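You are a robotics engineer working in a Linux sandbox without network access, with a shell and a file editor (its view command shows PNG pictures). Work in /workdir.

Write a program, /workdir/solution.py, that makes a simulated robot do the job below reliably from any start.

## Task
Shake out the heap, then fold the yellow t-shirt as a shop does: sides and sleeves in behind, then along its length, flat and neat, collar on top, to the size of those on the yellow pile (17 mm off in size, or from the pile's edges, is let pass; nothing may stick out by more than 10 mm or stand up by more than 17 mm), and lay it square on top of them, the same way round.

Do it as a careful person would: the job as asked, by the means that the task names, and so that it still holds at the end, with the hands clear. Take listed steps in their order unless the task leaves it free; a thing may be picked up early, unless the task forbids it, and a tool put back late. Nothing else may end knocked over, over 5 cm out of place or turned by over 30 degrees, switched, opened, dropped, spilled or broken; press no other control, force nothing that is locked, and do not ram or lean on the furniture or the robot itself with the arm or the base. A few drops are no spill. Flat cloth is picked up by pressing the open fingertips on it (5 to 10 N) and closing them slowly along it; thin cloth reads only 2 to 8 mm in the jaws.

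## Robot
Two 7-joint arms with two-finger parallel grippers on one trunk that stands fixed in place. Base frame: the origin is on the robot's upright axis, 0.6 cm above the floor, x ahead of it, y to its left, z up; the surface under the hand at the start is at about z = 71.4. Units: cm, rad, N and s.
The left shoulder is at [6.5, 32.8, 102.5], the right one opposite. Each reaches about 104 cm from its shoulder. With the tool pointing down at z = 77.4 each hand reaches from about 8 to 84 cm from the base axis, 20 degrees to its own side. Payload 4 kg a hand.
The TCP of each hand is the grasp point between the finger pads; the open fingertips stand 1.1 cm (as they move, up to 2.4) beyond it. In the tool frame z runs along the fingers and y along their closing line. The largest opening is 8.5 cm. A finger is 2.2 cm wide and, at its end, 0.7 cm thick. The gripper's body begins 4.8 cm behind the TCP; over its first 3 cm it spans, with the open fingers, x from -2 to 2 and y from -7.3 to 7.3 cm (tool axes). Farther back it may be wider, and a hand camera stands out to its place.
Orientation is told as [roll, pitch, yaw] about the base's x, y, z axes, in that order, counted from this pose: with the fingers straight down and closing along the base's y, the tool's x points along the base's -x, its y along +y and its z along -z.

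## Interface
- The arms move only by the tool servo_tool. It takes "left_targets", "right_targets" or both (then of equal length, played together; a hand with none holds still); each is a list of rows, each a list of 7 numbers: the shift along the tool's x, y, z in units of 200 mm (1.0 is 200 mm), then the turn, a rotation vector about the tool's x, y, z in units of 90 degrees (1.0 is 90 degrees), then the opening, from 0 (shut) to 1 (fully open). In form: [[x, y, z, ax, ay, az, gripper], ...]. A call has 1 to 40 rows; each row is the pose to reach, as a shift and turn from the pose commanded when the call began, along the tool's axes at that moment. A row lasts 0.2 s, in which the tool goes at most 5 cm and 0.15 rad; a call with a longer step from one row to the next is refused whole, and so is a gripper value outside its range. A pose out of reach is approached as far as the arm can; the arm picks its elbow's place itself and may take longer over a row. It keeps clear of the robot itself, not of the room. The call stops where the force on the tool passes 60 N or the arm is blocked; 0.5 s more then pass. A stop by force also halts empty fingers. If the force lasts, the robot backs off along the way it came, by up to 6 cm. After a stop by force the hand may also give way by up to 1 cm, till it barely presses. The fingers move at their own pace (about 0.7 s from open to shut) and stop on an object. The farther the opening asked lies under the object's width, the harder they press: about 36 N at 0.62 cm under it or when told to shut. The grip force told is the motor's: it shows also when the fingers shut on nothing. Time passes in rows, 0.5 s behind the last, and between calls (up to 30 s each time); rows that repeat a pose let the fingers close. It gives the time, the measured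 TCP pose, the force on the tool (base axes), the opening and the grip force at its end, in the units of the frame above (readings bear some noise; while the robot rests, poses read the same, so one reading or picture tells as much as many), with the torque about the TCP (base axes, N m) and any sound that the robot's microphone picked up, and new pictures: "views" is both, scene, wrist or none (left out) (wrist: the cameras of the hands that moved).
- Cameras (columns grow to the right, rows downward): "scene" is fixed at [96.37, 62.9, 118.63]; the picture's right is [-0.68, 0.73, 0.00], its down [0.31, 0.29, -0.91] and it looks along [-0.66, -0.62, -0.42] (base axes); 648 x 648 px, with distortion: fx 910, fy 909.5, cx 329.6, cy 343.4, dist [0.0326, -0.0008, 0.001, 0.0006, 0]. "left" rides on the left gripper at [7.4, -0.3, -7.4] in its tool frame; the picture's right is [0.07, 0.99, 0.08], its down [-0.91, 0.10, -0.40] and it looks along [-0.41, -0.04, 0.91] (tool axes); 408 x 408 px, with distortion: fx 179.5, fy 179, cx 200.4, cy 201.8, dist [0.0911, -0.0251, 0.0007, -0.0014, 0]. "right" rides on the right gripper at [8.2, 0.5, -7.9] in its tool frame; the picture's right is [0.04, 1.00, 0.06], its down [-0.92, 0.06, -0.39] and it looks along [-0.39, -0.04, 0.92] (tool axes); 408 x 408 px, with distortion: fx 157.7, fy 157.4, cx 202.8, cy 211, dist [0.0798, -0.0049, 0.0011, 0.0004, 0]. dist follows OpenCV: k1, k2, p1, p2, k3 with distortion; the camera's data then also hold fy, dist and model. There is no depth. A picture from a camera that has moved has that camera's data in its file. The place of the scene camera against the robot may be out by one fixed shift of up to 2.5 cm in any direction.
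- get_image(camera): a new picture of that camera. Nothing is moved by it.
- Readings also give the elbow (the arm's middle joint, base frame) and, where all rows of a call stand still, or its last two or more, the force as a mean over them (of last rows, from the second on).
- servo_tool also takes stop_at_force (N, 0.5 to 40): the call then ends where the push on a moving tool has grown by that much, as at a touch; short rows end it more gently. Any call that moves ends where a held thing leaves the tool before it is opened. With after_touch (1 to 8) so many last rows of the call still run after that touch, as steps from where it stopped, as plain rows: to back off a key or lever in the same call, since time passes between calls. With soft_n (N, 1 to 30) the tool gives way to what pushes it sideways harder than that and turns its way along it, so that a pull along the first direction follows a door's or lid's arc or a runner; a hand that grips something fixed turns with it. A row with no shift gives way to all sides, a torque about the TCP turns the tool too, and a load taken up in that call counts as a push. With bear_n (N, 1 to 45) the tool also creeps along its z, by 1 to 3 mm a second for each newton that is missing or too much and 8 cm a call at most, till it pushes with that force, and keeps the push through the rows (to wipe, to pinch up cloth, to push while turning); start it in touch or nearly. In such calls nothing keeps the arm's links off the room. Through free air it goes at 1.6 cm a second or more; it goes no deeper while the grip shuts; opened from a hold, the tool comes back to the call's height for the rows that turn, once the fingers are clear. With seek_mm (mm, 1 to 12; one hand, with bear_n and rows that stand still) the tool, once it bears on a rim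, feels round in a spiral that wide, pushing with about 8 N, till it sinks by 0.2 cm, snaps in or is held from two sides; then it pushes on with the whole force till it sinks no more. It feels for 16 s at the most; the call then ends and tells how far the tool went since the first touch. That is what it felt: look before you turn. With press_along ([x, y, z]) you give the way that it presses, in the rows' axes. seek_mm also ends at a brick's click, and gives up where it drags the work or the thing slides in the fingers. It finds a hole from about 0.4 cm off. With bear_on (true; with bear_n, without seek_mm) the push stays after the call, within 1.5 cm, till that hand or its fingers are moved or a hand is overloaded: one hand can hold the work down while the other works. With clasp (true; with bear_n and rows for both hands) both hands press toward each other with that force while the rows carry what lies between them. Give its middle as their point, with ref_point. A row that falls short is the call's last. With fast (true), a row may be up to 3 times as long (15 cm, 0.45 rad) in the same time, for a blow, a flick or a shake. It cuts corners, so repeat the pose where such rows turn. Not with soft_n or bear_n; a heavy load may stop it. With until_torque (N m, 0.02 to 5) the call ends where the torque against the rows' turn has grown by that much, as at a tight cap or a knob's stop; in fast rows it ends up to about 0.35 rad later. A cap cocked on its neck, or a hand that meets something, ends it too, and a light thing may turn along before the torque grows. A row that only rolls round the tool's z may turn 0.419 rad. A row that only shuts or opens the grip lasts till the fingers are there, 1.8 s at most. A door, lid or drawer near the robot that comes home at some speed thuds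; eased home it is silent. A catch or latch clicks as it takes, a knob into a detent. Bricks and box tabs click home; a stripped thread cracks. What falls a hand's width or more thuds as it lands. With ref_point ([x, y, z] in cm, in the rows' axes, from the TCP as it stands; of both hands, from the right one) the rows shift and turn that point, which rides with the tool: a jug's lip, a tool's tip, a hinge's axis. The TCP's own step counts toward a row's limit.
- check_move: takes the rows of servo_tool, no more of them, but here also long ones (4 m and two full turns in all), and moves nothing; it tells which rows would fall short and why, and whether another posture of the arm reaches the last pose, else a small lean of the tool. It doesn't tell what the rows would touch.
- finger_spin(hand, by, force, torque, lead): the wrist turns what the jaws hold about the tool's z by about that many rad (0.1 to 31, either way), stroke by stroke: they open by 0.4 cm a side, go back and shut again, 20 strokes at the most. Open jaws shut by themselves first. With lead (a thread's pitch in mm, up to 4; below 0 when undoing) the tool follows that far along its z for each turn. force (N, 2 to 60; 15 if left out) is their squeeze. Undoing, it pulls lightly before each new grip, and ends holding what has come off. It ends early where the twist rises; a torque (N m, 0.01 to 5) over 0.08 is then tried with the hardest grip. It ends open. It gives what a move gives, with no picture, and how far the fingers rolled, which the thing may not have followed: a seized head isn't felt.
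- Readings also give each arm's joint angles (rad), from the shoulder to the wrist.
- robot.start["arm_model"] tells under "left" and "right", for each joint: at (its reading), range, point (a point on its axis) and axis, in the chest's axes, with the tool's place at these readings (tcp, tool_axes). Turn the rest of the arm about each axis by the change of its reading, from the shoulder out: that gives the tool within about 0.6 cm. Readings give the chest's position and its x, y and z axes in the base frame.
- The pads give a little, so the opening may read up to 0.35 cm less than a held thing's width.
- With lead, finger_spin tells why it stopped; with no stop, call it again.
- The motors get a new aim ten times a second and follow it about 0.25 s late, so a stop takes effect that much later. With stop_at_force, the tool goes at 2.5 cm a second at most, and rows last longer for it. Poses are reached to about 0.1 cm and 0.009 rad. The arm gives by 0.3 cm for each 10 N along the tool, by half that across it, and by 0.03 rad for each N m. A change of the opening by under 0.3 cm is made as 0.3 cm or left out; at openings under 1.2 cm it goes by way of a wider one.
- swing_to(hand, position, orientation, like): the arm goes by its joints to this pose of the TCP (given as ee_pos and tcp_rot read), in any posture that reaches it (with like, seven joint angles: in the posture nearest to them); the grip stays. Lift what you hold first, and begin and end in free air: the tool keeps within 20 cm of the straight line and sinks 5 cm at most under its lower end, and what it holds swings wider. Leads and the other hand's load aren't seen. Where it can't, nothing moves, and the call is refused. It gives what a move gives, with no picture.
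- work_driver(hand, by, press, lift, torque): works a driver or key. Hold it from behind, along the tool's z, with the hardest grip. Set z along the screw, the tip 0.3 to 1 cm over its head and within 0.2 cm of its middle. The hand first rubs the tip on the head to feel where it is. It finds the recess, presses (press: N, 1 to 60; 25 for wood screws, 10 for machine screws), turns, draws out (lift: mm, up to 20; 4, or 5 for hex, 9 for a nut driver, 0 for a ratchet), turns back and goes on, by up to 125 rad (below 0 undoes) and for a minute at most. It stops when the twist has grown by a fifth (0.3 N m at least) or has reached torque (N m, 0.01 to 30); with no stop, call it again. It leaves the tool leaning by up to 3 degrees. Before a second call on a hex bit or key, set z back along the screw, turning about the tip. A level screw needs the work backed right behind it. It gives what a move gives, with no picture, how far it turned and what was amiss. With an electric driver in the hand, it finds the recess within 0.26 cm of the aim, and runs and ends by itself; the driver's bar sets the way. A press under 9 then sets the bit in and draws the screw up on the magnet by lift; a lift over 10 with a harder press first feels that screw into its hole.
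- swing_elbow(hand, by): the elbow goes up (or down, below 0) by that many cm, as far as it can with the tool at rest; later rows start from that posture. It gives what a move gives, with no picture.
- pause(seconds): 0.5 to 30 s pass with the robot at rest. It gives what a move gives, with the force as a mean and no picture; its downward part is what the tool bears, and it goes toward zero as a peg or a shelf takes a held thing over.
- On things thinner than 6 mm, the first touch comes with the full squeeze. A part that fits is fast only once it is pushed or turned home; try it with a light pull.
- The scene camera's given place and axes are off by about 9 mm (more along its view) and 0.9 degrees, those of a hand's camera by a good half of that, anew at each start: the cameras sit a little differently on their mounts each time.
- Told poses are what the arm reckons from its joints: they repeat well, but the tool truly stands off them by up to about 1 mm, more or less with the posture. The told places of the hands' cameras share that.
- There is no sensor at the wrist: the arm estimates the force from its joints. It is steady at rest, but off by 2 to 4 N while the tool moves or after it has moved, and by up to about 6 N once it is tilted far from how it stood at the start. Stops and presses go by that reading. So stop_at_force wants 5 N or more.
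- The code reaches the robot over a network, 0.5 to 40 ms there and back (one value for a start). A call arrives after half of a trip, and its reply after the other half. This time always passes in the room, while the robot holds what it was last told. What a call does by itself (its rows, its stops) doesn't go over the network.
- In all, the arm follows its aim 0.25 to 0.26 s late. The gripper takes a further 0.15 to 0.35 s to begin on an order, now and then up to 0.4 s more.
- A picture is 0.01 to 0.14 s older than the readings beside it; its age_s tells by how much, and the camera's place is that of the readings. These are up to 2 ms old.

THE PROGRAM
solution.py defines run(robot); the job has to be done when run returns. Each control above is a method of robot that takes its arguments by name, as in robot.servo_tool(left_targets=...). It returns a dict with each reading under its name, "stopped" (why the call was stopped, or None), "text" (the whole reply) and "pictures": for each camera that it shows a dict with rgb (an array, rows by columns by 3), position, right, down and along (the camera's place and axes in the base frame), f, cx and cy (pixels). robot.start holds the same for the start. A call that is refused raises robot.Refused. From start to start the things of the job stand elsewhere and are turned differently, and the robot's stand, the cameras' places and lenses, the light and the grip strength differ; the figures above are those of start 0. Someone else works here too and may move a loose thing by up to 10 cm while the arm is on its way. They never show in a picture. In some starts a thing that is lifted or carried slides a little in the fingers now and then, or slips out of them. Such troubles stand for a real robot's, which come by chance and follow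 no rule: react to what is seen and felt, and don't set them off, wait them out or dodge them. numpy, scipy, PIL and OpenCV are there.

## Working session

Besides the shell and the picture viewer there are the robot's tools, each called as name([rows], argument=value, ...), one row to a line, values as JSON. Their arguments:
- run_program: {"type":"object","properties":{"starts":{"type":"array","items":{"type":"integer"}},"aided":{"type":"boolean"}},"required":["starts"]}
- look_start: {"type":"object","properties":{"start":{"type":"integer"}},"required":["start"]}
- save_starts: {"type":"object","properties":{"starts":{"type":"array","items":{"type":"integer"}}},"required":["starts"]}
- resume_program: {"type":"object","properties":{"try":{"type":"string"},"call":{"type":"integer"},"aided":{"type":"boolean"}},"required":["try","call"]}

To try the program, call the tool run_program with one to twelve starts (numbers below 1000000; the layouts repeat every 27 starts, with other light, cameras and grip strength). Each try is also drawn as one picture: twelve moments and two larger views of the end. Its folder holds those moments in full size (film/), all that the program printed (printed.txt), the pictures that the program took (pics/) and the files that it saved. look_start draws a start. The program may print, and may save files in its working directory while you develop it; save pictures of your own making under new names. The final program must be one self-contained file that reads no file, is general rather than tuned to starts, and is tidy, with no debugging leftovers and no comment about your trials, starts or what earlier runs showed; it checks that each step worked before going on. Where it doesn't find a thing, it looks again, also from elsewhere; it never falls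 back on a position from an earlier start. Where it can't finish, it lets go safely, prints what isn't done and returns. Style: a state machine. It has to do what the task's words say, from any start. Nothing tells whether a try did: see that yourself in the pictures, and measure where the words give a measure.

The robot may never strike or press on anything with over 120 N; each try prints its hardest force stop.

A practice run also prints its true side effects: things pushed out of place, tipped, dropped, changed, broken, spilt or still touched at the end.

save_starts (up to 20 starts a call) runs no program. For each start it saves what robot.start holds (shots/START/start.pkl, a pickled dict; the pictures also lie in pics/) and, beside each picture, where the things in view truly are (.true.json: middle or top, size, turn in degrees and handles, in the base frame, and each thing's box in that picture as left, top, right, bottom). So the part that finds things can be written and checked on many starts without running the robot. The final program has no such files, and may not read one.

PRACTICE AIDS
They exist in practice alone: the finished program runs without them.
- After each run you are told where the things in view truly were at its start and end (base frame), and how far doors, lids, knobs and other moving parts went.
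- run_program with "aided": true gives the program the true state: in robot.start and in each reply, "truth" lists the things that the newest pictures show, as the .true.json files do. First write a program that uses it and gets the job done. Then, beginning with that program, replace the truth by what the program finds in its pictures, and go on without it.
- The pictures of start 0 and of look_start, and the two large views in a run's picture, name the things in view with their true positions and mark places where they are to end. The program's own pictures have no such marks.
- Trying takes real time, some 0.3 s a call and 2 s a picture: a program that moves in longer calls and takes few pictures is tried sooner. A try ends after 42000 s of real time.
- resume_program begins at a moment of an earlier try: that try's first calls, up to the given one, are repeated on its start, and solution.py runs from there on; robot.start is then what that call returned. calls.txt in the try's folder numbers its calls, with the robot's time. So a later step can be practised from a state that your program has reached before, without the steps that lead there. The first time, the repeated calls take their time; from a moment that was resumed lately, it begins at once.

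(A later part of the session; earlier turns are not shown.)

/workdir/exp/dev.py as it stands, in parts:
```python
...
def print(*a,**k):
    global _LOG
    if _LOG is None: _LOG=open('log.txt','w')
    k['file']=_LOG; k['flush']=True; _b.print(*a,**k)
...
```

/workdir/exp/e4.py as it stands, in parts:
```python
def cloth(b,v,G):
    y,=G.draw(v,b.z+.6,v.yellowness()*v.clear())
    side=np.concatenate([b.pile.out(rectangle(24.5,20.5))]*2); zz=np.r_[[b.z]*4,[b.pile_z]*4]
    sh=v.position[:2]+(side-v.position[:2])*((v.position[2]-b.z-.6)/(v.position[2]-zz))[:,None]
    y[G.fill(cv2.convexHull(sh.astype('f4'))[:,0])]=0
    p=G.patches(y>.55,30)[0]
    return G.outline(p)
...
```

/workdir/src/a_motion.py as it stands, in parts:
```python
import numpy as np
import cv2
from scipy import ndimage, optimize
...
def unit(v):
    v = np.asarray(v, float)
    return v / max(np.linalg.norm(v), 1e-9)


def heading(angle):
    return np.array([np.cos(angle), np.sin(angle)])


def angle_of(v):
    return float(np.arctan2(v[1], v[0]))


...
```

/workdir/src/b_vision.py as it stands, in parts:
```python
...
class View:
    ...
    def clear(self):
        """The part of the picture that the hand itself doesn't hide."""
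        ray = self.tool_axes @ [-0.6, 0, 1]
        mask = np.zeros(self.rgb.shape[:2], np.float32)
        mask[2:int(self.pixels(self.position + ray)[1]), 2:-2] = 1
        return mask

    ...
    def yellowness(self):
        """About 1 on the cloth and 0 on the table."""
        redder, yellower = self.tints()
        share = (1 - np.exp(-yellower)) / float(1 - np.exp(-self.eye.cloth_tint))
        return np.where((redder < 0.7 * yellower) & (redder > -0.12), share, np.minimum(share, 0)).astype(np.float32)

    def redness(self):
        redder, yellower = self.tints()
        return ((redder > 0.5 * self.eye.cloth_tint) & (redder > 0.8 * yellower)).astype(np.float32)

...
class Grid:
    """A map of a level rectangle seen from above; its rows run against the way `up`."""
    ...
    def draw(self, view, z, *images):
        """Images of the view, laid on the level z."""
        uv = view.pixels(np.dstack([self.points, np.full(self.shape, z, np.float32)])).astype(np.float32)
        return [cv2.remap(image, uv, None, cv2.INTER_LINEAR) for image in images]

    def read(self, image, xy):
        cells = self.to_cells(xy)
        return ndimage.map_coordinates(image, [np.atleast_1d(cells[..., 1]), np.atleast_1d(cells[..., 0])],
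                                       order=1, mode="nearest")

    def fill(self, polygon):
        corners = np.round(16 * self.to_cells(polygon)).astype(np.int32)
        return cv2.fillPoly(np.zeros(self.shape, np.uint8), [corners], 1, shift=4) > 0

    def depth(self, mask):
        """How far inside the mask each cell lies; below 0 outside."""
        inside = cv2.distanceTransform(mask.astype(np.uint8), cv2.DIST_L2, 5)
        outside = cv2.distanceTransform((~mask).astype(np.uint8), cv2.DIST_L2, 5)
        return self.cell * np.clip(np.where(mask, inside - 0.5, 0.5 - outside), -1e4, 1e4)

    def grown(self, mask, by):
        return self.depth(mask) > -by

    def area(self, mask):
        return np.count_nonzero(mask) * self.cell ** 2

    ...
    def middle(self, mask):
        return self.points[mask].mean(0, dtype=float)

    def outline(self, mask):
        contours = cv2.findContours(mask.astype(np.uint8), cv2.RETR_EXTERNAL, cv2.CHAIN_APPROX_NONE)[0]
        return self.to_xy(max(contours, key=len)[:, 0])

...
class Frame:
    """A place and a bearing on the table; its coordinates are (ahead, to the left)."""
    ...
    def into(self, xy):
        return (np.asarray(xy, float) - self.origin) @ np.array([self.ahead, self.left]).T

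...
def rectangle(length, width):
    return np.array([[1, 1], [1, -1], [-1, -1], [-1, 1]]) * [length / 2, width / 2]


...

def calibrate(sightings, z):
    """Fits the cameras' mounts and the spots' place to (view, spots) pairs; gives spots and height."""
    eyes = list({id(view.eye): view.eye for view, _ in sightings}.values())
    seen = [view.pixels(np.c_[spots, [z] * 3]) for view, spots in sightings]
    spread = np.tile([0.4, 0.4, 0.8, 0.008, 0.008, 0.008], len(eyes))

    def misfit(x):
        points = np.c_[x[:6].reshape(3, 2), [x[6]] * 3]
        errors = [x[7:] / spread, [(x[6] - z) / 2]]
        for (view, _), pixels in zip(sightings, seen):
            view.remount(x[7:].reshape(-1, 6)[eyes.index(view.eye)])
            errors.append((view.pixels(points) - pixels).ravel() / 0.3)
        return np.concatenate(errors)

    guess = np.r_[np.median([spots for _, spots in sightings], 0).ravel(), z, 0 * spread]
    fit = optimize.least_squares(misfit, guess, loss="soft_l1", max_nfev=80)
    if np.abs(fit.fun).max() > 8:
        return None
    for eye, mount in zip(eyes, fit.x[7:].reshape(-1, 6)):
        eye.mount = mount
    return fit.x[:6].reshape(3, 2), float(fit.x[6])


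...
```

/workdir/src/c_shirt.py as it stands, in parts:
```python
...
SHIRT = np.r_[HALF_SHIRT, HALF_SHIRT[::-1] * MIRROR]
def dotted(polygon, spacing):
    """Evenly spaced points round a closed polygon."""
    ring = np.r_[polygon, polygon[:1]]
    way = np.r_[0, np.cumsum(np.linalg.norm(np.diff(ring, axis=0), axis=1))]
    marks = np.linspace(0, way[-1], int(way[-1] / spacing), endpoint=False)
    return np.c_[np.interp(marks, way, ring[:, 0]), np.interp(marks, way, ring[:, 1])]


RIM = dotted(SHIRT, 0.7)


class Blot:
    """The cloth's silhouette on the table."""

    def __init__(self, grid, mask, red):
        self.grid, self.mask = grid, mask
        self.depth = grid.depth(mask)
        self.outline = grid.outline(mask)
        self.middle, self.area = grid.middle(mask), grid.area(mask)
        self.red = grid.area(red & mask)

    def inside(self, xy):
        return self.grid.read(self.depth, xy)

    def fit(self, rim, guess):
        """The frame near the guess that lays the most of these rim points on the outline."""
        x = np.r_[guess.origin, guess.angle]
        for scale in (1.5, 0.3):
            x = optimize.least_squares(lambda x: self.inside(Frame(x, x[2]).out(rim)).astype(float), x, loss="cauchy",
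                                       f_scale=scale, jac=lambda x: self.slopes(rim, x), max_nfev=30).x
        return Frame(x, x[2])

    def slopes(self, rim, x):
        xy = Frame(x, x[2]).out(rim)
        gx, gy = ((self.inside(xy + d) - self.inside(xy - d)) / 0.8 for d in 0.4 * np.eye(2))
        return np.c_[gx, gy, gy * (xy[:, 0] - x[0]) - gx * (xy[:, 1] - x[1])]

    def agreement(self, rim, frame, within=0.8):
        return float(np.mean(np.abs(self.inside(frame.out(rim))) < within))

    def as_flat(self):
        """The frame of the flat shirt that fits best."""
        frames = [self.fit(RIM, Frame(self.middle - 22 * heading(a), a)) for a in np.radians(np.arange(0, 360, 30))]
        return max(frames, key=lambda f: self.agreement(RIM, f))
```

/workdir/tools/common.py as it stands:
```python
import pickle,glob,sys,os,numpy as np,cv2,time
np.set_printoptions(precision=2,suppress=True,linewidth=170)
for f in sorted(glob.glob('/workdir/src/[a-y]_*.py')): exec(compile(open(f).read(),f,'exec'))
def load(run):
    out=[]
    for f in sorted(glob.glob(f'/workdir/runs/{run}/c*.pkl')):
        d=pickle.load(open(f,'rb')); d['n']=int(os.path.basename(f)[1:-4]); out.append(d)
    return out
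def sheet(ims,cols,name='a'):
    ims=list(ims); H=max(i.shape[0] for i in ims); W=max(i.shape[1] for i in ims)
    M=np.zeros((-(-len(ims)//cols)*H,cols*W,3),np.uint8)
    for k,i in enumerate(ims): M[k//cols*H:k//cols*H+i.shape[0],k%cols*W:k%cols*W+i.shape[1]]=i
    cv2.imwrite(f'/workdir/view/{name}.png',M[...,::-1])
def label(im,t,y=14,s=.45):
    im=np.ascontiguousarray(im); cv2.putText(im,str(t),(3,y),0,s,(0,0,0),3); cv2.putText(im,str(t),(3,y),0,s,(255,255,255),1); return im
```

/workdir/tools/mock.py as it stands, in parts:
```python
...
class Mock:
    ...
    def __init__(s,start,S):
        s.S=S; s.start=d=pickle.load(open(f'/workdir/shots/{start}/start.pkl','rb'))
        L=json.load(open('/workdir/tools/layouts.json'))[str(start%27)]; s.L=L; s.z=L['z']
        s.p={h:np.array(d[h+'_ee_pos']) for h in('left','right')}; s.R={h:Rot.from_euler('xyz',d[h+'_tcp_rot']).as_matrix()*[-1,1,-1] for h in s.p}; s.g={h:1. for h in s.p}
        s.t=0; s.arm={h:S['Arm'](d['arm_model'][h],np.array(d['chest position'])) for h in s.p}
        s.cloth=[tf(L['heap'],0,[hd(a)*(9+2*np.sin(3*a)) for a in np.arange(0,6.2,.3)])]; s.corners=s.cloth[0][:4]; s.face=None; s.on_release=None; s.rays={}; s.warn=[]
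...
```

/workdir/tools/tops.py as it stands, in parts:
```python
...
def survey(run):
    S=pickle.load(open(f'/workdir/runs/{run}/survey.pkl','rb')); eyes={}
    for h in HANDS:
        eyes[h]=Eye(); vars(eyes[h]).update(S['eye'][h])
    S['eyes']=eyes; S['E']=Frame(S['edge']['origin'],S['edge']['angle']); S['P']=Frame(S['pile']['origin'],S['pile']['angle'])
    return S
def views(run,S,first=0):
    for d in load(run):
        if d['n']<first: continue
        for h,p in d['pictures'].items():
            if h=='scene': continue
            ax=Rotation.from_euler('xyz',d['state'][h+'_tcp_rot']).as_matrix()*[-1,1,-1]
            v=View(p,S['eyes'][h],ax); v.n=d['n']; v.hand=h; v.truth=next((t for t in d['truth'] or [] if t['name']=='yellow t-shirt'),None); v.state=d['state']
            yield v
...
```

run_program(starts=[1,2,4,14,15,16,18,20,21,23,26,11], aided=true)

```text
start 1: the program ran to its end; ended at 77 s after 48 calls; force stops 0; side effects: none; picture: runs/012_start1/film.png
truly, at the start (base frame, cm): yellow t-shirt middle [66.7, 26.9, 74.0], its own corners (two of the hem, then the upper outer ends) [[64.8, 34.6, 71.2], [66.6, 29.4, 71.2], [73.4, 21.3, 71.2], [57.4, 27.8, 71.2]], the middle of its top edge [70.4, 20.9, 72.8], 20% lying open; welcome tray middle [55.1, 69.6, 72.2], turned -84.0 degrees; brandy flask middle [74.7, 66.4, 75.9], turned -84.0 degrees
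truly, at the end (base frame, cm): yellow t-shirt middle [66.7, 26.9, 74.0], its own corners (two of the hem, then the upper outer ends) [[64.8, 34.6, 71.2], [66.6, 29.4, 71.2], [73.4, 21.3, 71.2], [57.4, 27.8, 71.2]], the middle of its top edge [70.4, 20.9, 72.8], 20% lying open; folded yellow t-shirt middle [74.2, -13.9, 72.0], turned -82.0 degrees; folded yellow t-shirt middle [74.2, -14.5, 74.2], turned -80.0 degrees

start 2: the program ran to its end; ended at 74 s after 48 calls; force stops 0; side effects: none; picture: runs/012_start2/film.png
truly, at the start (base frame, cm): yellow t-shirt middle [54.2, 41.7, 75.6], its own corners (two of the hem, then the upper outer ends) [[51.4, 39.6, 72.9], [51.6, 42.4, 73.3], [50.5, 52.4, 73.8], [62.4, 38.9, 72.9]], the middle of its top edge [54.8, 44.7, 78.8], 19% lying open; welcome tray middle [43.5, 76.7, 74.0], turned -74.0 degrees
truly, at the end (base frame, cm): yellow t-shirt middle [54.2, 41.7, 75.6], its own corners (two of the hem, then the upper outer ends) [[51.4, 39.6, 72.9], [51.6, 42.4, 73.3], [50.5, 52.4, 73.8], [62.4, 38.9, 72.9]], the middle of its top edge [54.8, 44.7, 78.8], 19% lying open; folded yellow t-shirt middle [71.6, 6.3, 73.8], turned -70.0 degrees; folded yellow t-shirt middle [71.8, 5.3, 75.9], turned -67.0 degrees

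start 4: the program ran to its end; ended at 77 s after 48 calls; force stops 0; side effects: none; picture: runs/012_start4/film.png
truly, at the start (base frame, cm): yellow t-shirt middle [63.8, 26.1, 75.9], its own corners (two of the hem, then the upper outer ends) [[68.8, 27.6, 72.8], [67.6, 30.0, 72.8], [58.3, 21.4, 72.8], [73.1, 25.8, 72.8]], the middle of its top edge [65.1, 25.4, 72.9], 19% lying open; folded yellow t-shirt middle [61.5, -5.5, 75.8], turned -55.0 degrees; folded yellow t-shirt middle [61.1, -5.7, 73.7], turned -58.0 degrees; welcome tray middle [53.1, 69.0, 73.9], turned -84.0 degrees
truly, at the end (base frame, cm): yellow t-shirt middle [63.8, 26.1, 75.9], its own corners (two of the hem, then the upper outer ends) [[68.8, 27.6, 72.8], [67.6, 30.0, 72.8], [58.3, 21.4, 72.8], [73.1, 25.8, 72.8]], the middle of its top edge [65.1, 25.4, 72.9], 19% lying open; folded yellow t-shirt middle [61.5, -5.5, 75.8], turned -55.0 degrees; folded yellow t-shirt middle [61.1, -5.7, 73.7], turned -58.0 degrees

start 14: the program ran to its end; ended at 76 s after 48 calls; force stops 0; side effects: none; picture: runs/012_start14/film.png
truly, at the start (base frame, cm): yellow t-shirt middle [64.9, 28.2, 73.6], its own corners (two of the hem, then the upper outer ends) [[69.1, 31.9, 71.3], [65.3, 30.2, 71.4], [57.7, 34.9, 71.2], [71.5, 20.2, 71.2]], the middle of its top edge [55.0, 26.7, 71.7], 25% lying open; welcome tray middle [56.3, 68.4, 72.3], turned -87.0 degrees; brandy flask middle [75.5, 63.2, 76.0], turned -86.0 degrees; brandy flask middle [75.0, 70.0, 76.0], turned -86.0 degrees; brandy flask middle [81.1, 69.8, 76.0], turned -70.0 degrees; brandy flask middle [75.4, 80.7, 76.0], turned -130.0 degrees
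truly, at the end (base frame, cm): yellow t-shirt middle [64.9, 28.2, 73.6], its own corners (two of the hem, then the upper outer ends) [[69.1, 31.9, 71.3], [65.3, 30.2, 71.4], [57.7, 34.9, 71.2], [71.5, 20.2, 71.2]], the middle of its top edge [55.0, 26.7, 71.7], 25% lying open; folded yellow t-shirt middle [67.7, -7.7, 72.1], turned -104.0 degrees; folded yellow t-shirt middle [67.9, -8.0, 74.2], turned -101.0 degrees

start 15: the program ran to its end; ended at 74 s after 48 calls; force stops 0; side effects: none; picture: runs/012_start15/film.png
truly, at the start (base frame, cm): yellow t-shirt middle [52.2, 41.7, 74.7], its own corners (two of the hem, then the upper outer ends) [[47.3, 37.4, 72.5], [44.2, 43.8, 72.6], [47.9, 53.3, 73.1], [51.3, 40.2, 72.5]], the middle of its top edge [56.6, 47.2, 75.0], 24% lying open; welcome tray middle [42.7, 74.5, 73.6], turned -76.0 degrees; brandy flask middle [64.7, 74.9, 77.3], turned -59.0 degrees; brandy flask middle [60.6, 81.8, 77.3], turned -76.0 degrees; brandy flask middle [70.2, 78.4, 77.3], turned -44.0 degrees
truly, at the end (base frame, cm): yellow t-shirt middle [52.2, 41.7, 74.7], its own corners (two of the hem, then the upper outer ends) [[47.3, 37.4, 72.5], [44.2, 43.8, 72.6], [47.9, 53.3, 73.1], [51.3, 40.2, 72.5]], the middle of its top edge [56.6, 47.2, 75.0], 24% lying open; folded yellow t-shirt middle [70.5, 6.3, 73.4], turned -97.0 degrees; folded yellow t-shirt middle [70.8, 5.8, 75.5], turned -94.0 degrees

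start 16: the program ran to its end; ended at 76 s after 48 calls; force stops 0; side effects: none; picture: runs/012_start16/film.png
truly, at the start (base frame, cm): yellow t-shirt middle [64.6, 18.1, 75.3], its own corners (two of the hem, then the upper outer ends) [[56.9, 12.7, 72.8], [64.5, 17.0, 75.7], [68.1, 6.9, 72.7], [60.5, 25.8, 72.7]], the middle of its top edge [73.9, 14.8, 73.2], 20% lying open; welcome tray middle [64.3, 59.0, 73.8], turned -87.0 degrees; brandy flask middle [84.5, 50.5, 77.5], turned -86.0 degrees
truly, at the end (base frame, cm): yellow t-shirt middle [64.6, 18.1, 75.3], its own corners (two of the hem, then the upper outer ends) [[56.9, 12.7, 72.8], [64.5, 17.0, 75.7], [68.1, 6.9, 72.7], [60.5, 25.8, 72.7]], the middle of its top edge [73.9, 14.8, 73.2], 20% lying open; folded yellow t-shirt middle [57.8, -28.1, 73.6], turned -104.0 degrees; folded yellow t-shirt middle [58.0, -27.9, 75.7], turned -101.0 degrees; welcome tray middle [64.3, 59.0, 73.8], turned -87.0 degrees

start 18: the program ran to its end; ended at 71 s after 48 calls; force stops 0; side effects: none; picture: runs/012_start18/film.png
truly, at the start (base frame, cm): yellow t-shirt middle [55.5, 39.9, 75.6], its own corners (two of the hem, then the upper outer ends) [[48.4, 39.8, 74.2], [51.5, 38.5, 72.8], [60.0, 29.1, 72.8], [49.0, 39.1, 72.8]], the middle of its top edge [59.1, 38.4, 73.1], 20% lying open; folded yellow t-shirt middle [63.6, -1.1, 75.8], turned -66.0 degrees; folded yellow t-shirt middle [63.3, -0.2, 73.7], turned -68.0 degrees
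truly, at the end (base frame, cm): yellow t-shirt middle [55.5, 39.9, 75.6], its own corners (two of the hem, then the upper outer ends) [[48.4, 39.8, 74.2], [51.5, 38.5, 72.8], [60.0, 29.1, 72.8], [49.0, 39.1, 72.8]], the middle of its top edge [59.1, 38.4, 73.1], 20% lying open; folded yellow t-shirt middle [63.3, -0.2, 73.7], turned -68.0 degrees; folded yellow t-shirt middle [63.6, -1.1, 75.8], turned -66.0 degrees

start 20: the program ran to its end; ended at 77 s after 51 calls; force stops 0; side effects: none; picture: runs/012_start20/film.png
truly, at the start (base frame, cm): yellow t-shirt middle [56.5, 42.8, 74.6], its own corners (two of the hem, then the upper outer ends) [[46.8, 41.7, 72.3], [48.9, 47.0, 72.9], [53.9, 48.9, 72.2], [61.7, 33.8, 72.2]], the middle of its top edge [59.0, 46.3, 72.9], 24% lying open; welcome tray middle [42.8, 77.1, 73.3], turned -76.0 degrees; brandy flask middle [67.3, 75.9, 77.0], turned -130.0 degrees; folded yellow t-shirt middle [70.1, 4.8, 75.3], turned -98.0 degrees; folded yellow t-shirt middle [69.7, 5.5, 73.1], turned -101.0 degrees; embroidered towel middle [80.6, 59.5, 74.6], its own corners [[74.6, 60.4, 72.2], [83.3, 49.7, 72.2], [90.4, 55.9, 72.2], [68.2, 69.2, 72.4]], 20% lying open; brandy flask middle [64.3, 84.0, 77.0], turned -133.0 degrees; brandy flask middle [74.3, 80.0, 77.0], turned -63.0 degrees
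truly, at the end (base frame, cm): yellow t-shirt middle [56.5, 42.8, 74.6], its own corners (two of the hem, then the upper outer ends) [[46.8, 41.7, 72.3], [48.9, 47.0, 72.9], [53.9, 48.9, 72.2], [61.7, 33.8, 72.2]], the middle of its top edge [59.0, 46.3, 72.9], 24% lying open; folded yellow t-shirt middle [69.7, 5.5, 73.1], turned -101.0 degrees; folded yellow t-shirt middle [70.1, 4.8, 75.3], turned -98.0 degrees

start 21: the program ran to its end; ended at 77 s after 48 calls; force stops 0; side effects: none; picture: runs/012_start21/film.png
truly, at the start (base frame, cm): yellow t-shirt middle [64.5, 31.1, 74.9], its own corners (two of the hem, then the upper outer ends) [[67.8, 33.0, 71.8], [65.5, 38.1, 71.7], [59.3, 30.9, 71.7], [68.7, 23.2, 72.3]], the middle of its top edge [67.8, 23.2, 71.9], 18% lying open; welcome tray middle [47.6, 74.2, 72.8], turned -78.0 degrees; brandy flask middle [67.9, 69.3, 76.5], turned -106.0 degrees
truly, at the end (base frame, cm): yellow t-shirt middle [64.5, 31.1, 74.9], its own corners (two of the hem, then the upper outer ends) [[67.8, 33.0, 71.8], [65.5, 38.1, 71.7], [59.3, 30.9, 71.7], [68.7, 23.2, 72.3]], the middle of its top edge [67.8, 23.2, 71.9], 18% lying open; welcome tray middle [47.6, 74.2, 72.8], turned -78.0 degrees; brandy flask middle [67.9, 69.3, 76.5], turned -106.0 degrees; embroidered towel middle [84.6, 55.0, 74.1], its own corners [[78.6, 56.2, 71.7], [86.7, 45.1, 71.7], [94.1, 51.0, 71.7], [72.6, 65.3, 71.8]], 20% lying open; brandy flask middle [67.4, 78.9, 76.5], turned -47.0 degrees

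start 23: the program ran to its end; ended at 75 s after 48 calls; force stops 0; side effects: none; picture: runs/012_start23/film.png
truly, at the start (base frame, cm): yellow t-shirt middle [61.5, 16.7, 75.1], its own corners (two of the hem, then the upper outer ends) [[63.0, 23.8, 72.0], [63.0, 20.3, 72.0], [60.5, 15.1, 72.0], [51.9, 21.6, 72.0]], the middle of its top edge [64.2, 10.3, 72.0], 20% lying open; folded yellow t-shirt middle [55.0, -28.4, 75.0], turned -100.0 degrees; folded yellow t-shirt middle [54.9, -28.1, 72.9], turned -102.0 degrees
truly, at the end (base frame, cm): yellow t-shirt middle [61.5, 16.7, 75.1], its own corners (two of the hem, then the upper outer ends) [[63.0, 23.8, 72.0], [63.0, 20.3, 72.0], [60.5, 15.1, 72.0], [51.9, 21.6, 72.0]], the middle of its top edge [64.2, 10.3, 72.0], 20% lying open; folded yellow t-shirt middle [54.9, -28.1, 72.9], turned -102.0 degrees; folded yellow t-shirt middle [55.0, -28.4, 75.0], turned -100.0 degrees; welcome tray middle [70.7, 53.9, 73.1], turned -104.0 degrees

start 26: the program ran to its end; ended at 73 s after 48 calls; force stops 0; side effects: none; picture: runs/012_start26/film.png
truly, at the start (base frame, cm): yellow t-shirt middle [58.5, 13.9, 74.9], its own corners (two of the hem, then the upper outer ends) [[50.1, 11.9, 71.7], [54.0, 11.1, 71.6], [65.8, 10.5, 71.8], [51.5, 15.7, 71.6]], the middle of its top edge [64.2, 15.6, 71.9], 17% lying open; folded yellow t-shirt middle [67.1, -17.2, 74.6], turned -55.0 degrees; folded yellow t-shirt middle [66.6, -17.4, 72.5], turned -58.0 degrees
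truly, at the end (base frame, cm): yellow t-shirt middle [58.5, 13.9, 74.9], its own corners (two of the hem, then the upper outer ends) [[50.1, 11.9, 71.7], [54.0, 11.1, 71.6], [65.8, 10.5, 71.8], [51.5, 15.7, 71.6]], the middle of its top edge [64.2, 15.6, 71.9], 17% lying open; brandy flask middle [77.8, 48.4, 76.4], turned -42.0 degrees; embroidered towel middle [90.9, 32.3, 74.0], its own corners [[85.2, 34.4, 71.6], [91.4, 22.1, 71.6], [99.6, 26.7, 71.6], [80.7, 44.4, 71.7]], 20% lying open; brandy flask middle [76.7, 59.9, 76.4], turned -88.0 degrees; welcome tray middle [57.6, 57.4, 72.7], turned -88.0 degrees; brandy flask middle [90.0, 55.2, 76.4], turned -31.0 degrees; brandy flask middle [86.2, 60.8, 76.4], turned -50.0 degrees; brandy flask middle [75.7, 67.5, 76.4], turned -74.0 degrees; folded yellow t-shirt middle [67.1, -17.2, 74.6], turned -55.0 degrees; folded yellow t-shirt middle [66.6, -17.4, 72.5], turned -58.0 degrees

start 11: the program ran to its end; ended at 76 s after 48 calls; force stops 0; side effects: none; picture: runs/012_start11/film.png
truly, at the start (base frame, cm): yellow t-shirt middle [59.0, 11.1, 75.3], its own corners (two of the hem, then the upper outer ends) [[60.7, 22.1, 72.5], [59.0, 16.3, 72.5], [61.4, 3.5, 72.5], [49.3, 13.2, 72.5]], the middle of its top edge [61.9, 4.1, 74.1], 22% lying open; folded yellow t-shirt middle [67.0, -21.1, 75.5], turned -94.0 degrees; folded yellow t-shirt middle [66.9, -21.1, 73.3], turned -96.0 degrees; welcome tray middle [58.0, 54.4, 73.5], turned -86.0 degrees
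truly, at the end (base frame, cm): yellow t-shirt middle [59.0, 11.1, 75.3], its own corners (two of the hem, then the upper outer ends) [[60.7, 22.1, 72.5], [59.0, 16.3, 72.5], [61.4, 3.5, 72.5], [49.3, 13.2, 72.5]], the middle of its top edge [61.9, 4.1, 74.1], 22% lying open; folded yellow t-shirt middle [66.9, -21.1, 73.3], turned -96.0 degrees; folded yellow t-shirt middle [67.0, -21.1, 75.5], turned -94.0 degrees; welcome tray middle [58.0, 54.4, 73.5], turned -86.0 degrees
```

```bash
cd /workdir && cat > tools/place.py <<'E'
exec(open('/workdir/tools/tops.py').read())
ims=[]; RS=np.array([6,-33]); LS=np.array([6,33])
for run in sorted(glob.glob('runs/007*')+glob.glob('runs/012*')):
    run=run[5:]; S=survey(run); E=S['E']; T=Grid(S['heap'],(130,130),.5)
    obst=T.depth(~((S['room']<=0)&(E.into(T.points)[...,0]>2.5)))
    out=[]
    for amax in (0,25):
        best=None
        for a in np.radians(np.arange(-amax,amax+1,5)):
            for u in np.arange(-25,15,1.):
                F=Frame(E.out((45,u)),E.angle+a+np.pi); v=E.into(F.out([[41.6,9.7],[41.6,-9.7],[43.5,5],[43.5,-5]]))[:,0].min()
                F=Frame(F.origin+(1.5-v)*E.ahead,F.angle)
                m=T.read(obst,F.out(RIM)).min(); rs=np.linalg.norm(F.out((32.3,-23))-RS); rh=np.linalg.norm(F.out((1,7.5))-RS); lh=np.linalg.norm(F.out((1,-7.5))-LS)
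                cost=3*max(0,3-m)+max(0,rh-92)+max(0,lh-92)+.3*max(0,rs-94)+5*abs(a)-.01*m
                if best is None or cost<best[0]: best=(cost,F,f'a{np.degrees(a):4.0f} m{m:5.1f} Rslv{rs:4.0f} Rhem{rh:4.0f} Lhem{lh:4.0f}')
        out.append(best[2])
    print(run,*out,f"Lpile {np.linalg.norm(S['P'].out((8,7))-LS):.0f} edge {np.degrees(E.angle):.0f} dz {S['pile_z']-S['z']:.2f}",sep=' | ')
E
python3 tools/place.py
```

```text
007_start0 | a   0 m  1.0 Rslv  79 Rhem  85 Lhem  86 | a  10 m  2.0 Rslv  79 Rhem  90 Lhem  84 | Lpile 92 edge -5 dz 3.70
007_start12 | a   0 m  0.9 Rslv  95 Rhem 100 Lhem  75 | a   0 m  0.9 Rslv  95 Rhem 100 Lhem  75 | Lpile 81 edge 12 dz 3.34
007_start3 | a   0 m  0.5 Rslv  89 Rhem  92 Lhem  80 | a   0 m  0.5 Rslv  89 Rhem  92 Lhem  80 | Lpile 70 edge 1 dz 3.95
007_start5 | a   0 m  0.1 Rslv  73 Rhem  71 Lhem 101 | a   0 m  0.1 Rslv  73 Rhem  71 Lhem 101 | Lpile 86 edge -37 dz 3.69
007_start8 | a   0 m -1.2 Rslv  95 Rhem  98 Lhem  78 | a -25 m -1.0 Rslv  99 Rhem  87 Lhem  82 | Lpile 78 edge 6 dz 3.49
007_start9 | a   0 m -0.2 Rslv  81 Rhem  84 Lhem  80 | a -25 m  3.1 Rslv  87 Rhem  75 Lhem  85 | Lpile 82 edge -3 dz 3.86
012_start1 | a   0 m  1.2 Rslv  85 Rhem  92 Lhem  79 | a -10 m  2.0 Rslv  89 Rhem  89 Lhem  82 | Lpile 85 edge 6 dz 3.47
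012_start11 | a   0 m  0.9 Rslv  82 Rhem  85 Lhem  78 | a   5 m  1.2 Rslv  82 Rhem  87 Lhem  78 | Lpile 84 edge -2 dz 3.33
012_start14 | a   0 m  0.4 Rslv  94 Rhem  96 Lhem  78 | a   0 m  0.4 Rslv  94 Rhem  96 Lhem  78 | Lpile 79 edge 5 dz 3.51
012_start15 | a   0 m -0.3 Rslv  93 Rhem  98 Lhem  71 | a  -5 m -0.5 Rslv  94 Rhem  96 Lhem  73 | Lpile 76 edge 14 dz 4.10
012_start16 | a   0 m  1.2 Rslv  84 Rhem  86 Lhem  82 | a -15 m  2.9 Rslv  85 Rhem  80 Lhem  86 | Lpile 83 edge -5 dz 3.20
012_start18 | a   0 m  0.7 Rslv  93 Rhem  97 Lhem  72 | a   0 m  0.7 Rslv  93 Rhem  97 Lhem  72 | Lpile 67 edge 12 dz 3.96
012_start2 | a   0 m  0.1 Rslv  93 Rhem  97 Lhem  72 | a   0 m  0.1 Rslv  93 Rhem  97 Lhem  72 | Lpile 73 edge 12 dz 3.50
012_start20 | a   0 m  0.4 Rslv  96 Rhem 100 Lhem  72 | a -25 m -0.7 Rslv 103 Rhem  92 Lhem  75 | Lpile 76 edge 15 dz 3.54
012_start21 | a   0 m  0.9 Rslv  95 Rhem  99 Lhem  75 | a   0 m  0.9 Rslv  95 Rhem  99 Lhem  75 | Lpile 81 edge 12 dz 3.48
012_start23 | a   0 m  0.8 Rslv  90 Rhem  89 Lhem  87 | a -25 m  2.9 Rslv  89 Rhem  76 Lhem  91 | Lpile 81 edge -10 dz 3.26
012_start26 | a   0 m  0.5 Rslv  83 Rhem  89 Lhem  80 | a   5 m  0.7 Rslv  83 Rhem  91 Lhem  79 | Lpile 75 edge 2 dz 3.44
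012_start4 | a   0 m  0.5 Rslv  93 Rhem  95 Lhem  76 | a   0 m  0.5 Rslv  93 Rhem  95 Lhem  76 | Lpile 64 edge 6 dz 3.72
```

```bash
cd /workdir && python3 - <<'E'
import json,pickle,numpy as np,glob
L=json.load(open('tools/layouts.json'))
for r in glob.glob('runs/012*')+glob.glob('runs/007*'):
    S=pickle.load(open(r+'/survey.pkl','rb')); k=r.split('start')[1]; e=S['edge']; old=L.get(k,{})
    L[k]=dict(z=float(S['z']),heap=list(map(float,S['heap'])),tray=old.get('tray') or (S['centre']-6*e['ahead']+40*e['left']).tolist(),pile=[*map(float,S['pile']['origin']),S['pile']['angle']],edge=[*map(float,e['origin']),e['angle']])
json.dump(L,open('tools/layouts.json','w')); print(len(L))

s=open('/workdir/src/c_shirt.py').read()
s=s[:s.index('class Blot:')]+'''class Blot:
    """The cloth's silhouette on the table."""

    def __init__(self, grid, mask, inked):
        self.grid, self.mask, self.inked = grid, mask, inked & mask
        self.depth = grid.depth(mask)
        self.outline = grid.outline(mask)
        self.middle, self.area = grid.middle(mask), grid.area(mask)

    def inside(self, xy):
        return self.grid.read(self.depth, xy).astype(float)

    def fit(self, rim, guess):
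        """The frame near the guess that lays the most of these rim points on the outline."""
        x = np.r_[guess.origin, guess.angle]
        for scale in (1.5, 0.3):
            x = optimize.least_squares(lambda x: self.inside(Frame(x, x[2]).out(rim)), x, loss="cauchy",
                                       f_scale=scale, jac=lambda x: self.slopes(rim, x), max_nfev=30).x
        return Frame(x, x[2])

    def slopes(self, rim, x):
        xy = Frame(x, x[2]).out(rim)
        gx, gy = ((self.inside(xy + d) - self.inside(xy - d)) / 0.8 for d in 0.4 * np.eye(2))
        return np.c_[gx, gy, gy * (xy[:, 0] - x[0]) - gx * (xy[:, 1] - x[1])]

    def agreement(self, rim, frame, within=1.0):
        return float(np.mean(np.abs(self.inside(frame.out(rim))) < within))

    def inward(self, xy):
        """The way from a point of the outline into the cloth."""
        near = self.mask & (np.linalg.norm(self.grid.points - xy.astype(np.float32), axis=2) < 3.5)
        return unit(self.grid.middle(near) - xy)

    def tips(self, widest):
        """Corners of the outline with at most that angle, sharpest first."""
        disc = cv2.getStructuringElement(cv2.MORPH_ELLIPSE, (int(7 / self.grid.cell) | 1,) * 2).astype(np.float32)
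        cover = cv2.filter2D(self.mask.astype(np.float32), -1, disc / disc.sum())
        angles = 2 * np.pi * self.grid.read(cover, self.outline)
        least = ndimage.minimum_filter1d(angles, int(6 / self.grid.cell), mode="wrap")
        return [self.outline[k] for k in np.argsort(angles) if angles[k] == least[k] < widest]

    def farthest(self, way, near, within):
        """The point of the outline near a place that lies farthest along a way."""
        off = np.linalg.norm(self.outline - near, axis=1)
        points = self.outline[off <= max(within, off.min())]
        return points[np.argmax(points @ way)]

    def as_flat(self):
        """The frame of the flat shirt that fits best."""
        frames = [self.fit(RIM, Frame(self.middle - 22 * heading(a), a)) for a in np.radians(np.arange(0, 360, 30))]
        return max(frames, key=lambda f: self.agreement(RIM, f))

    def hem(self):
        """(agreement, frame) of the best place for the shirt's lower part."""
        best = (0.0, None)
        for a, b in permutations(self.tips(2.4), 2):
            frame = Frame((a + b) / 2, angle_of(a - b) - np.pi / 2)
            if 26 < np.linalg.norm(a - b) < 36 and abs(self.inside(frame.origin)[0]) < 2.5 \\
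                    and self.inside(frame.out((6, 0)))[0] > 3:
                frame = self.fit(LOWER_RIM, frame)
                best = max(best, (self.agreement(LOWER_RIM, frame, 1.3), frame), key=lambda f: f[0])
        return best
'''
s=s.replace("RIM = dotted(SHIRT, 0.7)\n","RIM = dotted(SHIRT, 0.7)\nLOWER_RIM = RIM[RIM[:, 0] < 19]\nBODY_RIM = RIM[(np.abs(RIM[:, 1]) < 16) & (RIM[:, 0] > 4)]\nPRINT_MIDDLE = np.array([29.0, 0.0])\n")
open('/workdir/src/c_shirt.py','w').write(s)

s=open('/workdir/src/a_motion.py').read()
s=s.replace("import numpy as np\n","from collections import namedtuple\nfrom itertools import combinations, permutations, product\n\nimport numpy as np\n")
open('/workdir/src/a_motion.py','w').write(s)

s=open('/workdir/src/b_vision.py').read()
s=s.replace("def calibrate(sightings, z):","def calibrate(sightings, z, true_z=None):").replace("[(x[6] - z) / 2]]","[(x[6] - z) / 2 if true_z is None else (x[6] - true_z) / 0.1]]")
s+='''

def find_cloth(view, centre, z, hidden):
    """The largest yellow silhouette on the level z, without the box whose corners are given; or None."""
    grid = Grid(centre, (84, 84), 0.2)
    yellow, red = grid.draw(view, z, view.yellowness() * view.clear(), view.redness())
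    if hidden is not None:
        rays = hidden - view.position
        shadow = view.position[:2] + rays[:, :2] * (z - view.position[2]) / rays[:, 2:]
        yellow[grid.fill(cv2.convexHull(shadow.astype(np.float32))[:, 0])] = 0
    patches = grid.patches(yellow > 0.55, 30)
    if not patches:
        return None
    mask = grid.fill(grid.outline(patches[0]))
    inked = np.zeros_like(mask)
    for hole in grid.patches(grid.grown(grid.grown(mask, 6), -6) & ~patches[0], 0.5):
        if grid.area(hole & (red > 0.5)) > max(0.3, 0.08 * grid.area(hole)):
            inked |= hole
    return Blot(grid, mask | inked, inked)
'''
open('/workdir/src/b_vision.py','w').write(s)
E
cat > tools/t_cls.py <<'E'
exec(open('/workdir/tools/tops.py').read())
ims=[]
for s in (0,3,5,8,9,12):
    run=f'007_start{s}'; S=survey(run); V=list(views(run,S))[-4:]
    for v in V:
        box=np.c_[np.tile(S['P'].out(rectangle(24.5,20.5)),(2,1)),[S['z']]*4+[S['pile_z']]*4]
        t=time.time(); B=find_cloth(v,S['centre'],S['z']+.3,box); a,H=B.hem(); F=B.as_flat(); F=B.fit(BODY_RIM,F)
        C=np.array(v.truth['own_corners'])[:,:2]
        T=B.tips(2.15)
        print(s,v.n,f'hem {a:.2f}',H and f'err {np.linalg.norm(H.origin-C[:2].mean(0)):.1f}',f'flat {B.agreement(BODY_RIM,F):.2f} area {B.area:.0f} ink {B.grid.area(B.inked):.1f}',B.inked.any() and H and H.into(B.grid.middle(B.inked)),'tips',[f'{np.linalg.norm(C-p,axis=1).argmin()}:{np.linalg.norm(C-p,axis=1).min():.0f}' for p in T],f'{time.time()-t:.1f}s')
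E
python3 tools/t_cls.py | tr -d "'"
```

```text
27
0 92 hem 0.00 None flat 0.53 area 1007 ink 48.9 None tips [3:2, 3:6, 2:1] 0.1s
0 109 hem 1.00 err 0.8 flat 0.53 area 1016 ink 8.8 [28.78 -3.14] tips [3:4, 2:1, 0:0, 1:0, 1:0] 0.1s
0 125 hem 1.00 err 2.9 flat 1.00 area 1363 ink 56.1 [26.09  0.5 ] tips [0:2, 1:3, 2:0] 0.1s
0 141 hem 1.00 err 3.5 flat 1.00 area 1310 ink 57.4 [25.87  0.57] tips [0:3, 2:4, 1:3] 0.1s
3 93 hem 0.64 err 7.8 flat 0.62 area 980 ink 38.6 [17.58  0.25] tips [1:5, 3:1, 2:1, 2:9] 0.1s
3 113 hem 1.00 err 0.4 flat 0.66 area 1079 ink 1.3 [30.74 -2.67] tips [3:1, 1:0, 2:1, 0:0, 3:9] 0.1s
3 129 hem 1.00 err 0.5 flat 0.65 area 1108 ink 0.0 False tips [2:1, 3:2, 3:2, 1:1, 0:0, 3:7] 0.1s
3 146 hem 1.00 err 3.1 flat 1.00 area 1317 ink 57.5 [26.14  0.36] tips [0:2, 1:3] 0.1s
5 90 hem 0.00 None flat 0.47 area 1010 ink 14.5 None tips [2:2, 1:0, 3:2] 0.2s
5 107 hem 0.00 None flat 0.46 area 995 ink 7.2 None tips [2:1, 1:0, 3:3] 0.1s
5 125 hem 0.00 None flat 0.49 area 1039 ink 7.1 None tips [2:1, 3:3, 1:0, 2:8] 0.1s
5 143 hem 0.00 None flat 0.53 area 1081 ink 0.0 False tips [2:1, 3:3, 1:0, 2:9] 0.1s
8 91 hem 1.00 err 0.3 flat 0.62 area 1062 ink 0.0 False tips [3:3, 0:0, 1:0, 2:3] 0.2s
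8 108 hem 1.00 err 2.1 flat 1.00 area 1327 ink 0.0 False tips [1:2, 0:2, 3:3] 0.1s
8 124 hem 0.95 err 1.9 flat 0.98 area 1370 ink 0.0 False tips [0:2, 2:5, 3:4] 0.1s
8 140 hem 0.95 err 2.6 flat 0.99 area 1416 ink 0.0 False tips [3:5] 0.1s
9 92 hem 0.60 err 22.2 flat 0.33 area 753 ink 0.0 False tips [0:1, 2:1, 3:2, 1:1] 0.1s
9 108 hem 1.00 err 2.4 flat 1.00 area 1319 ink 0.0 False tips [0:2, 1:2, 2:9, 3:3] 0.1s
9 124 hem 1.00 err 2.2 flat 1.00 area 1313 ink 0.0 False tips [1:0, 2:2, 3:3, 0:2, 2:8] 0.1s
9 139 hem 1.00 err 2.1 flat 0.97 area 1289 ink 0.0 False tips [0:3, 2:2, 3:4, 1:1, 2:9] 0.1s
12 93 hem 0.78 err 0.7 flat 0.42 area 976 ink 0.0 False tips [0:0, 3:21, 3:9, 3:1] 0.1s
12 110 hem 1.00 err 3.4 flat 0.83 area 1268 ink 49.2 [24.11  1.44] tips [1:4, 3:9, 3:2, 2:1, 0:4] 0.1s
12 128 hem 0.98 err 0.6 flat 0.52 area 1012 ink 14.4 [27.62 -1.54] tips [3:2, 2:2, 1:0] 0.1s
12 146 hem 0.90 err 2.6 flat 0.96 area 1433 ink 57.6 [29.32  1.29] tips [2:2, 3:1] 0.1s
```

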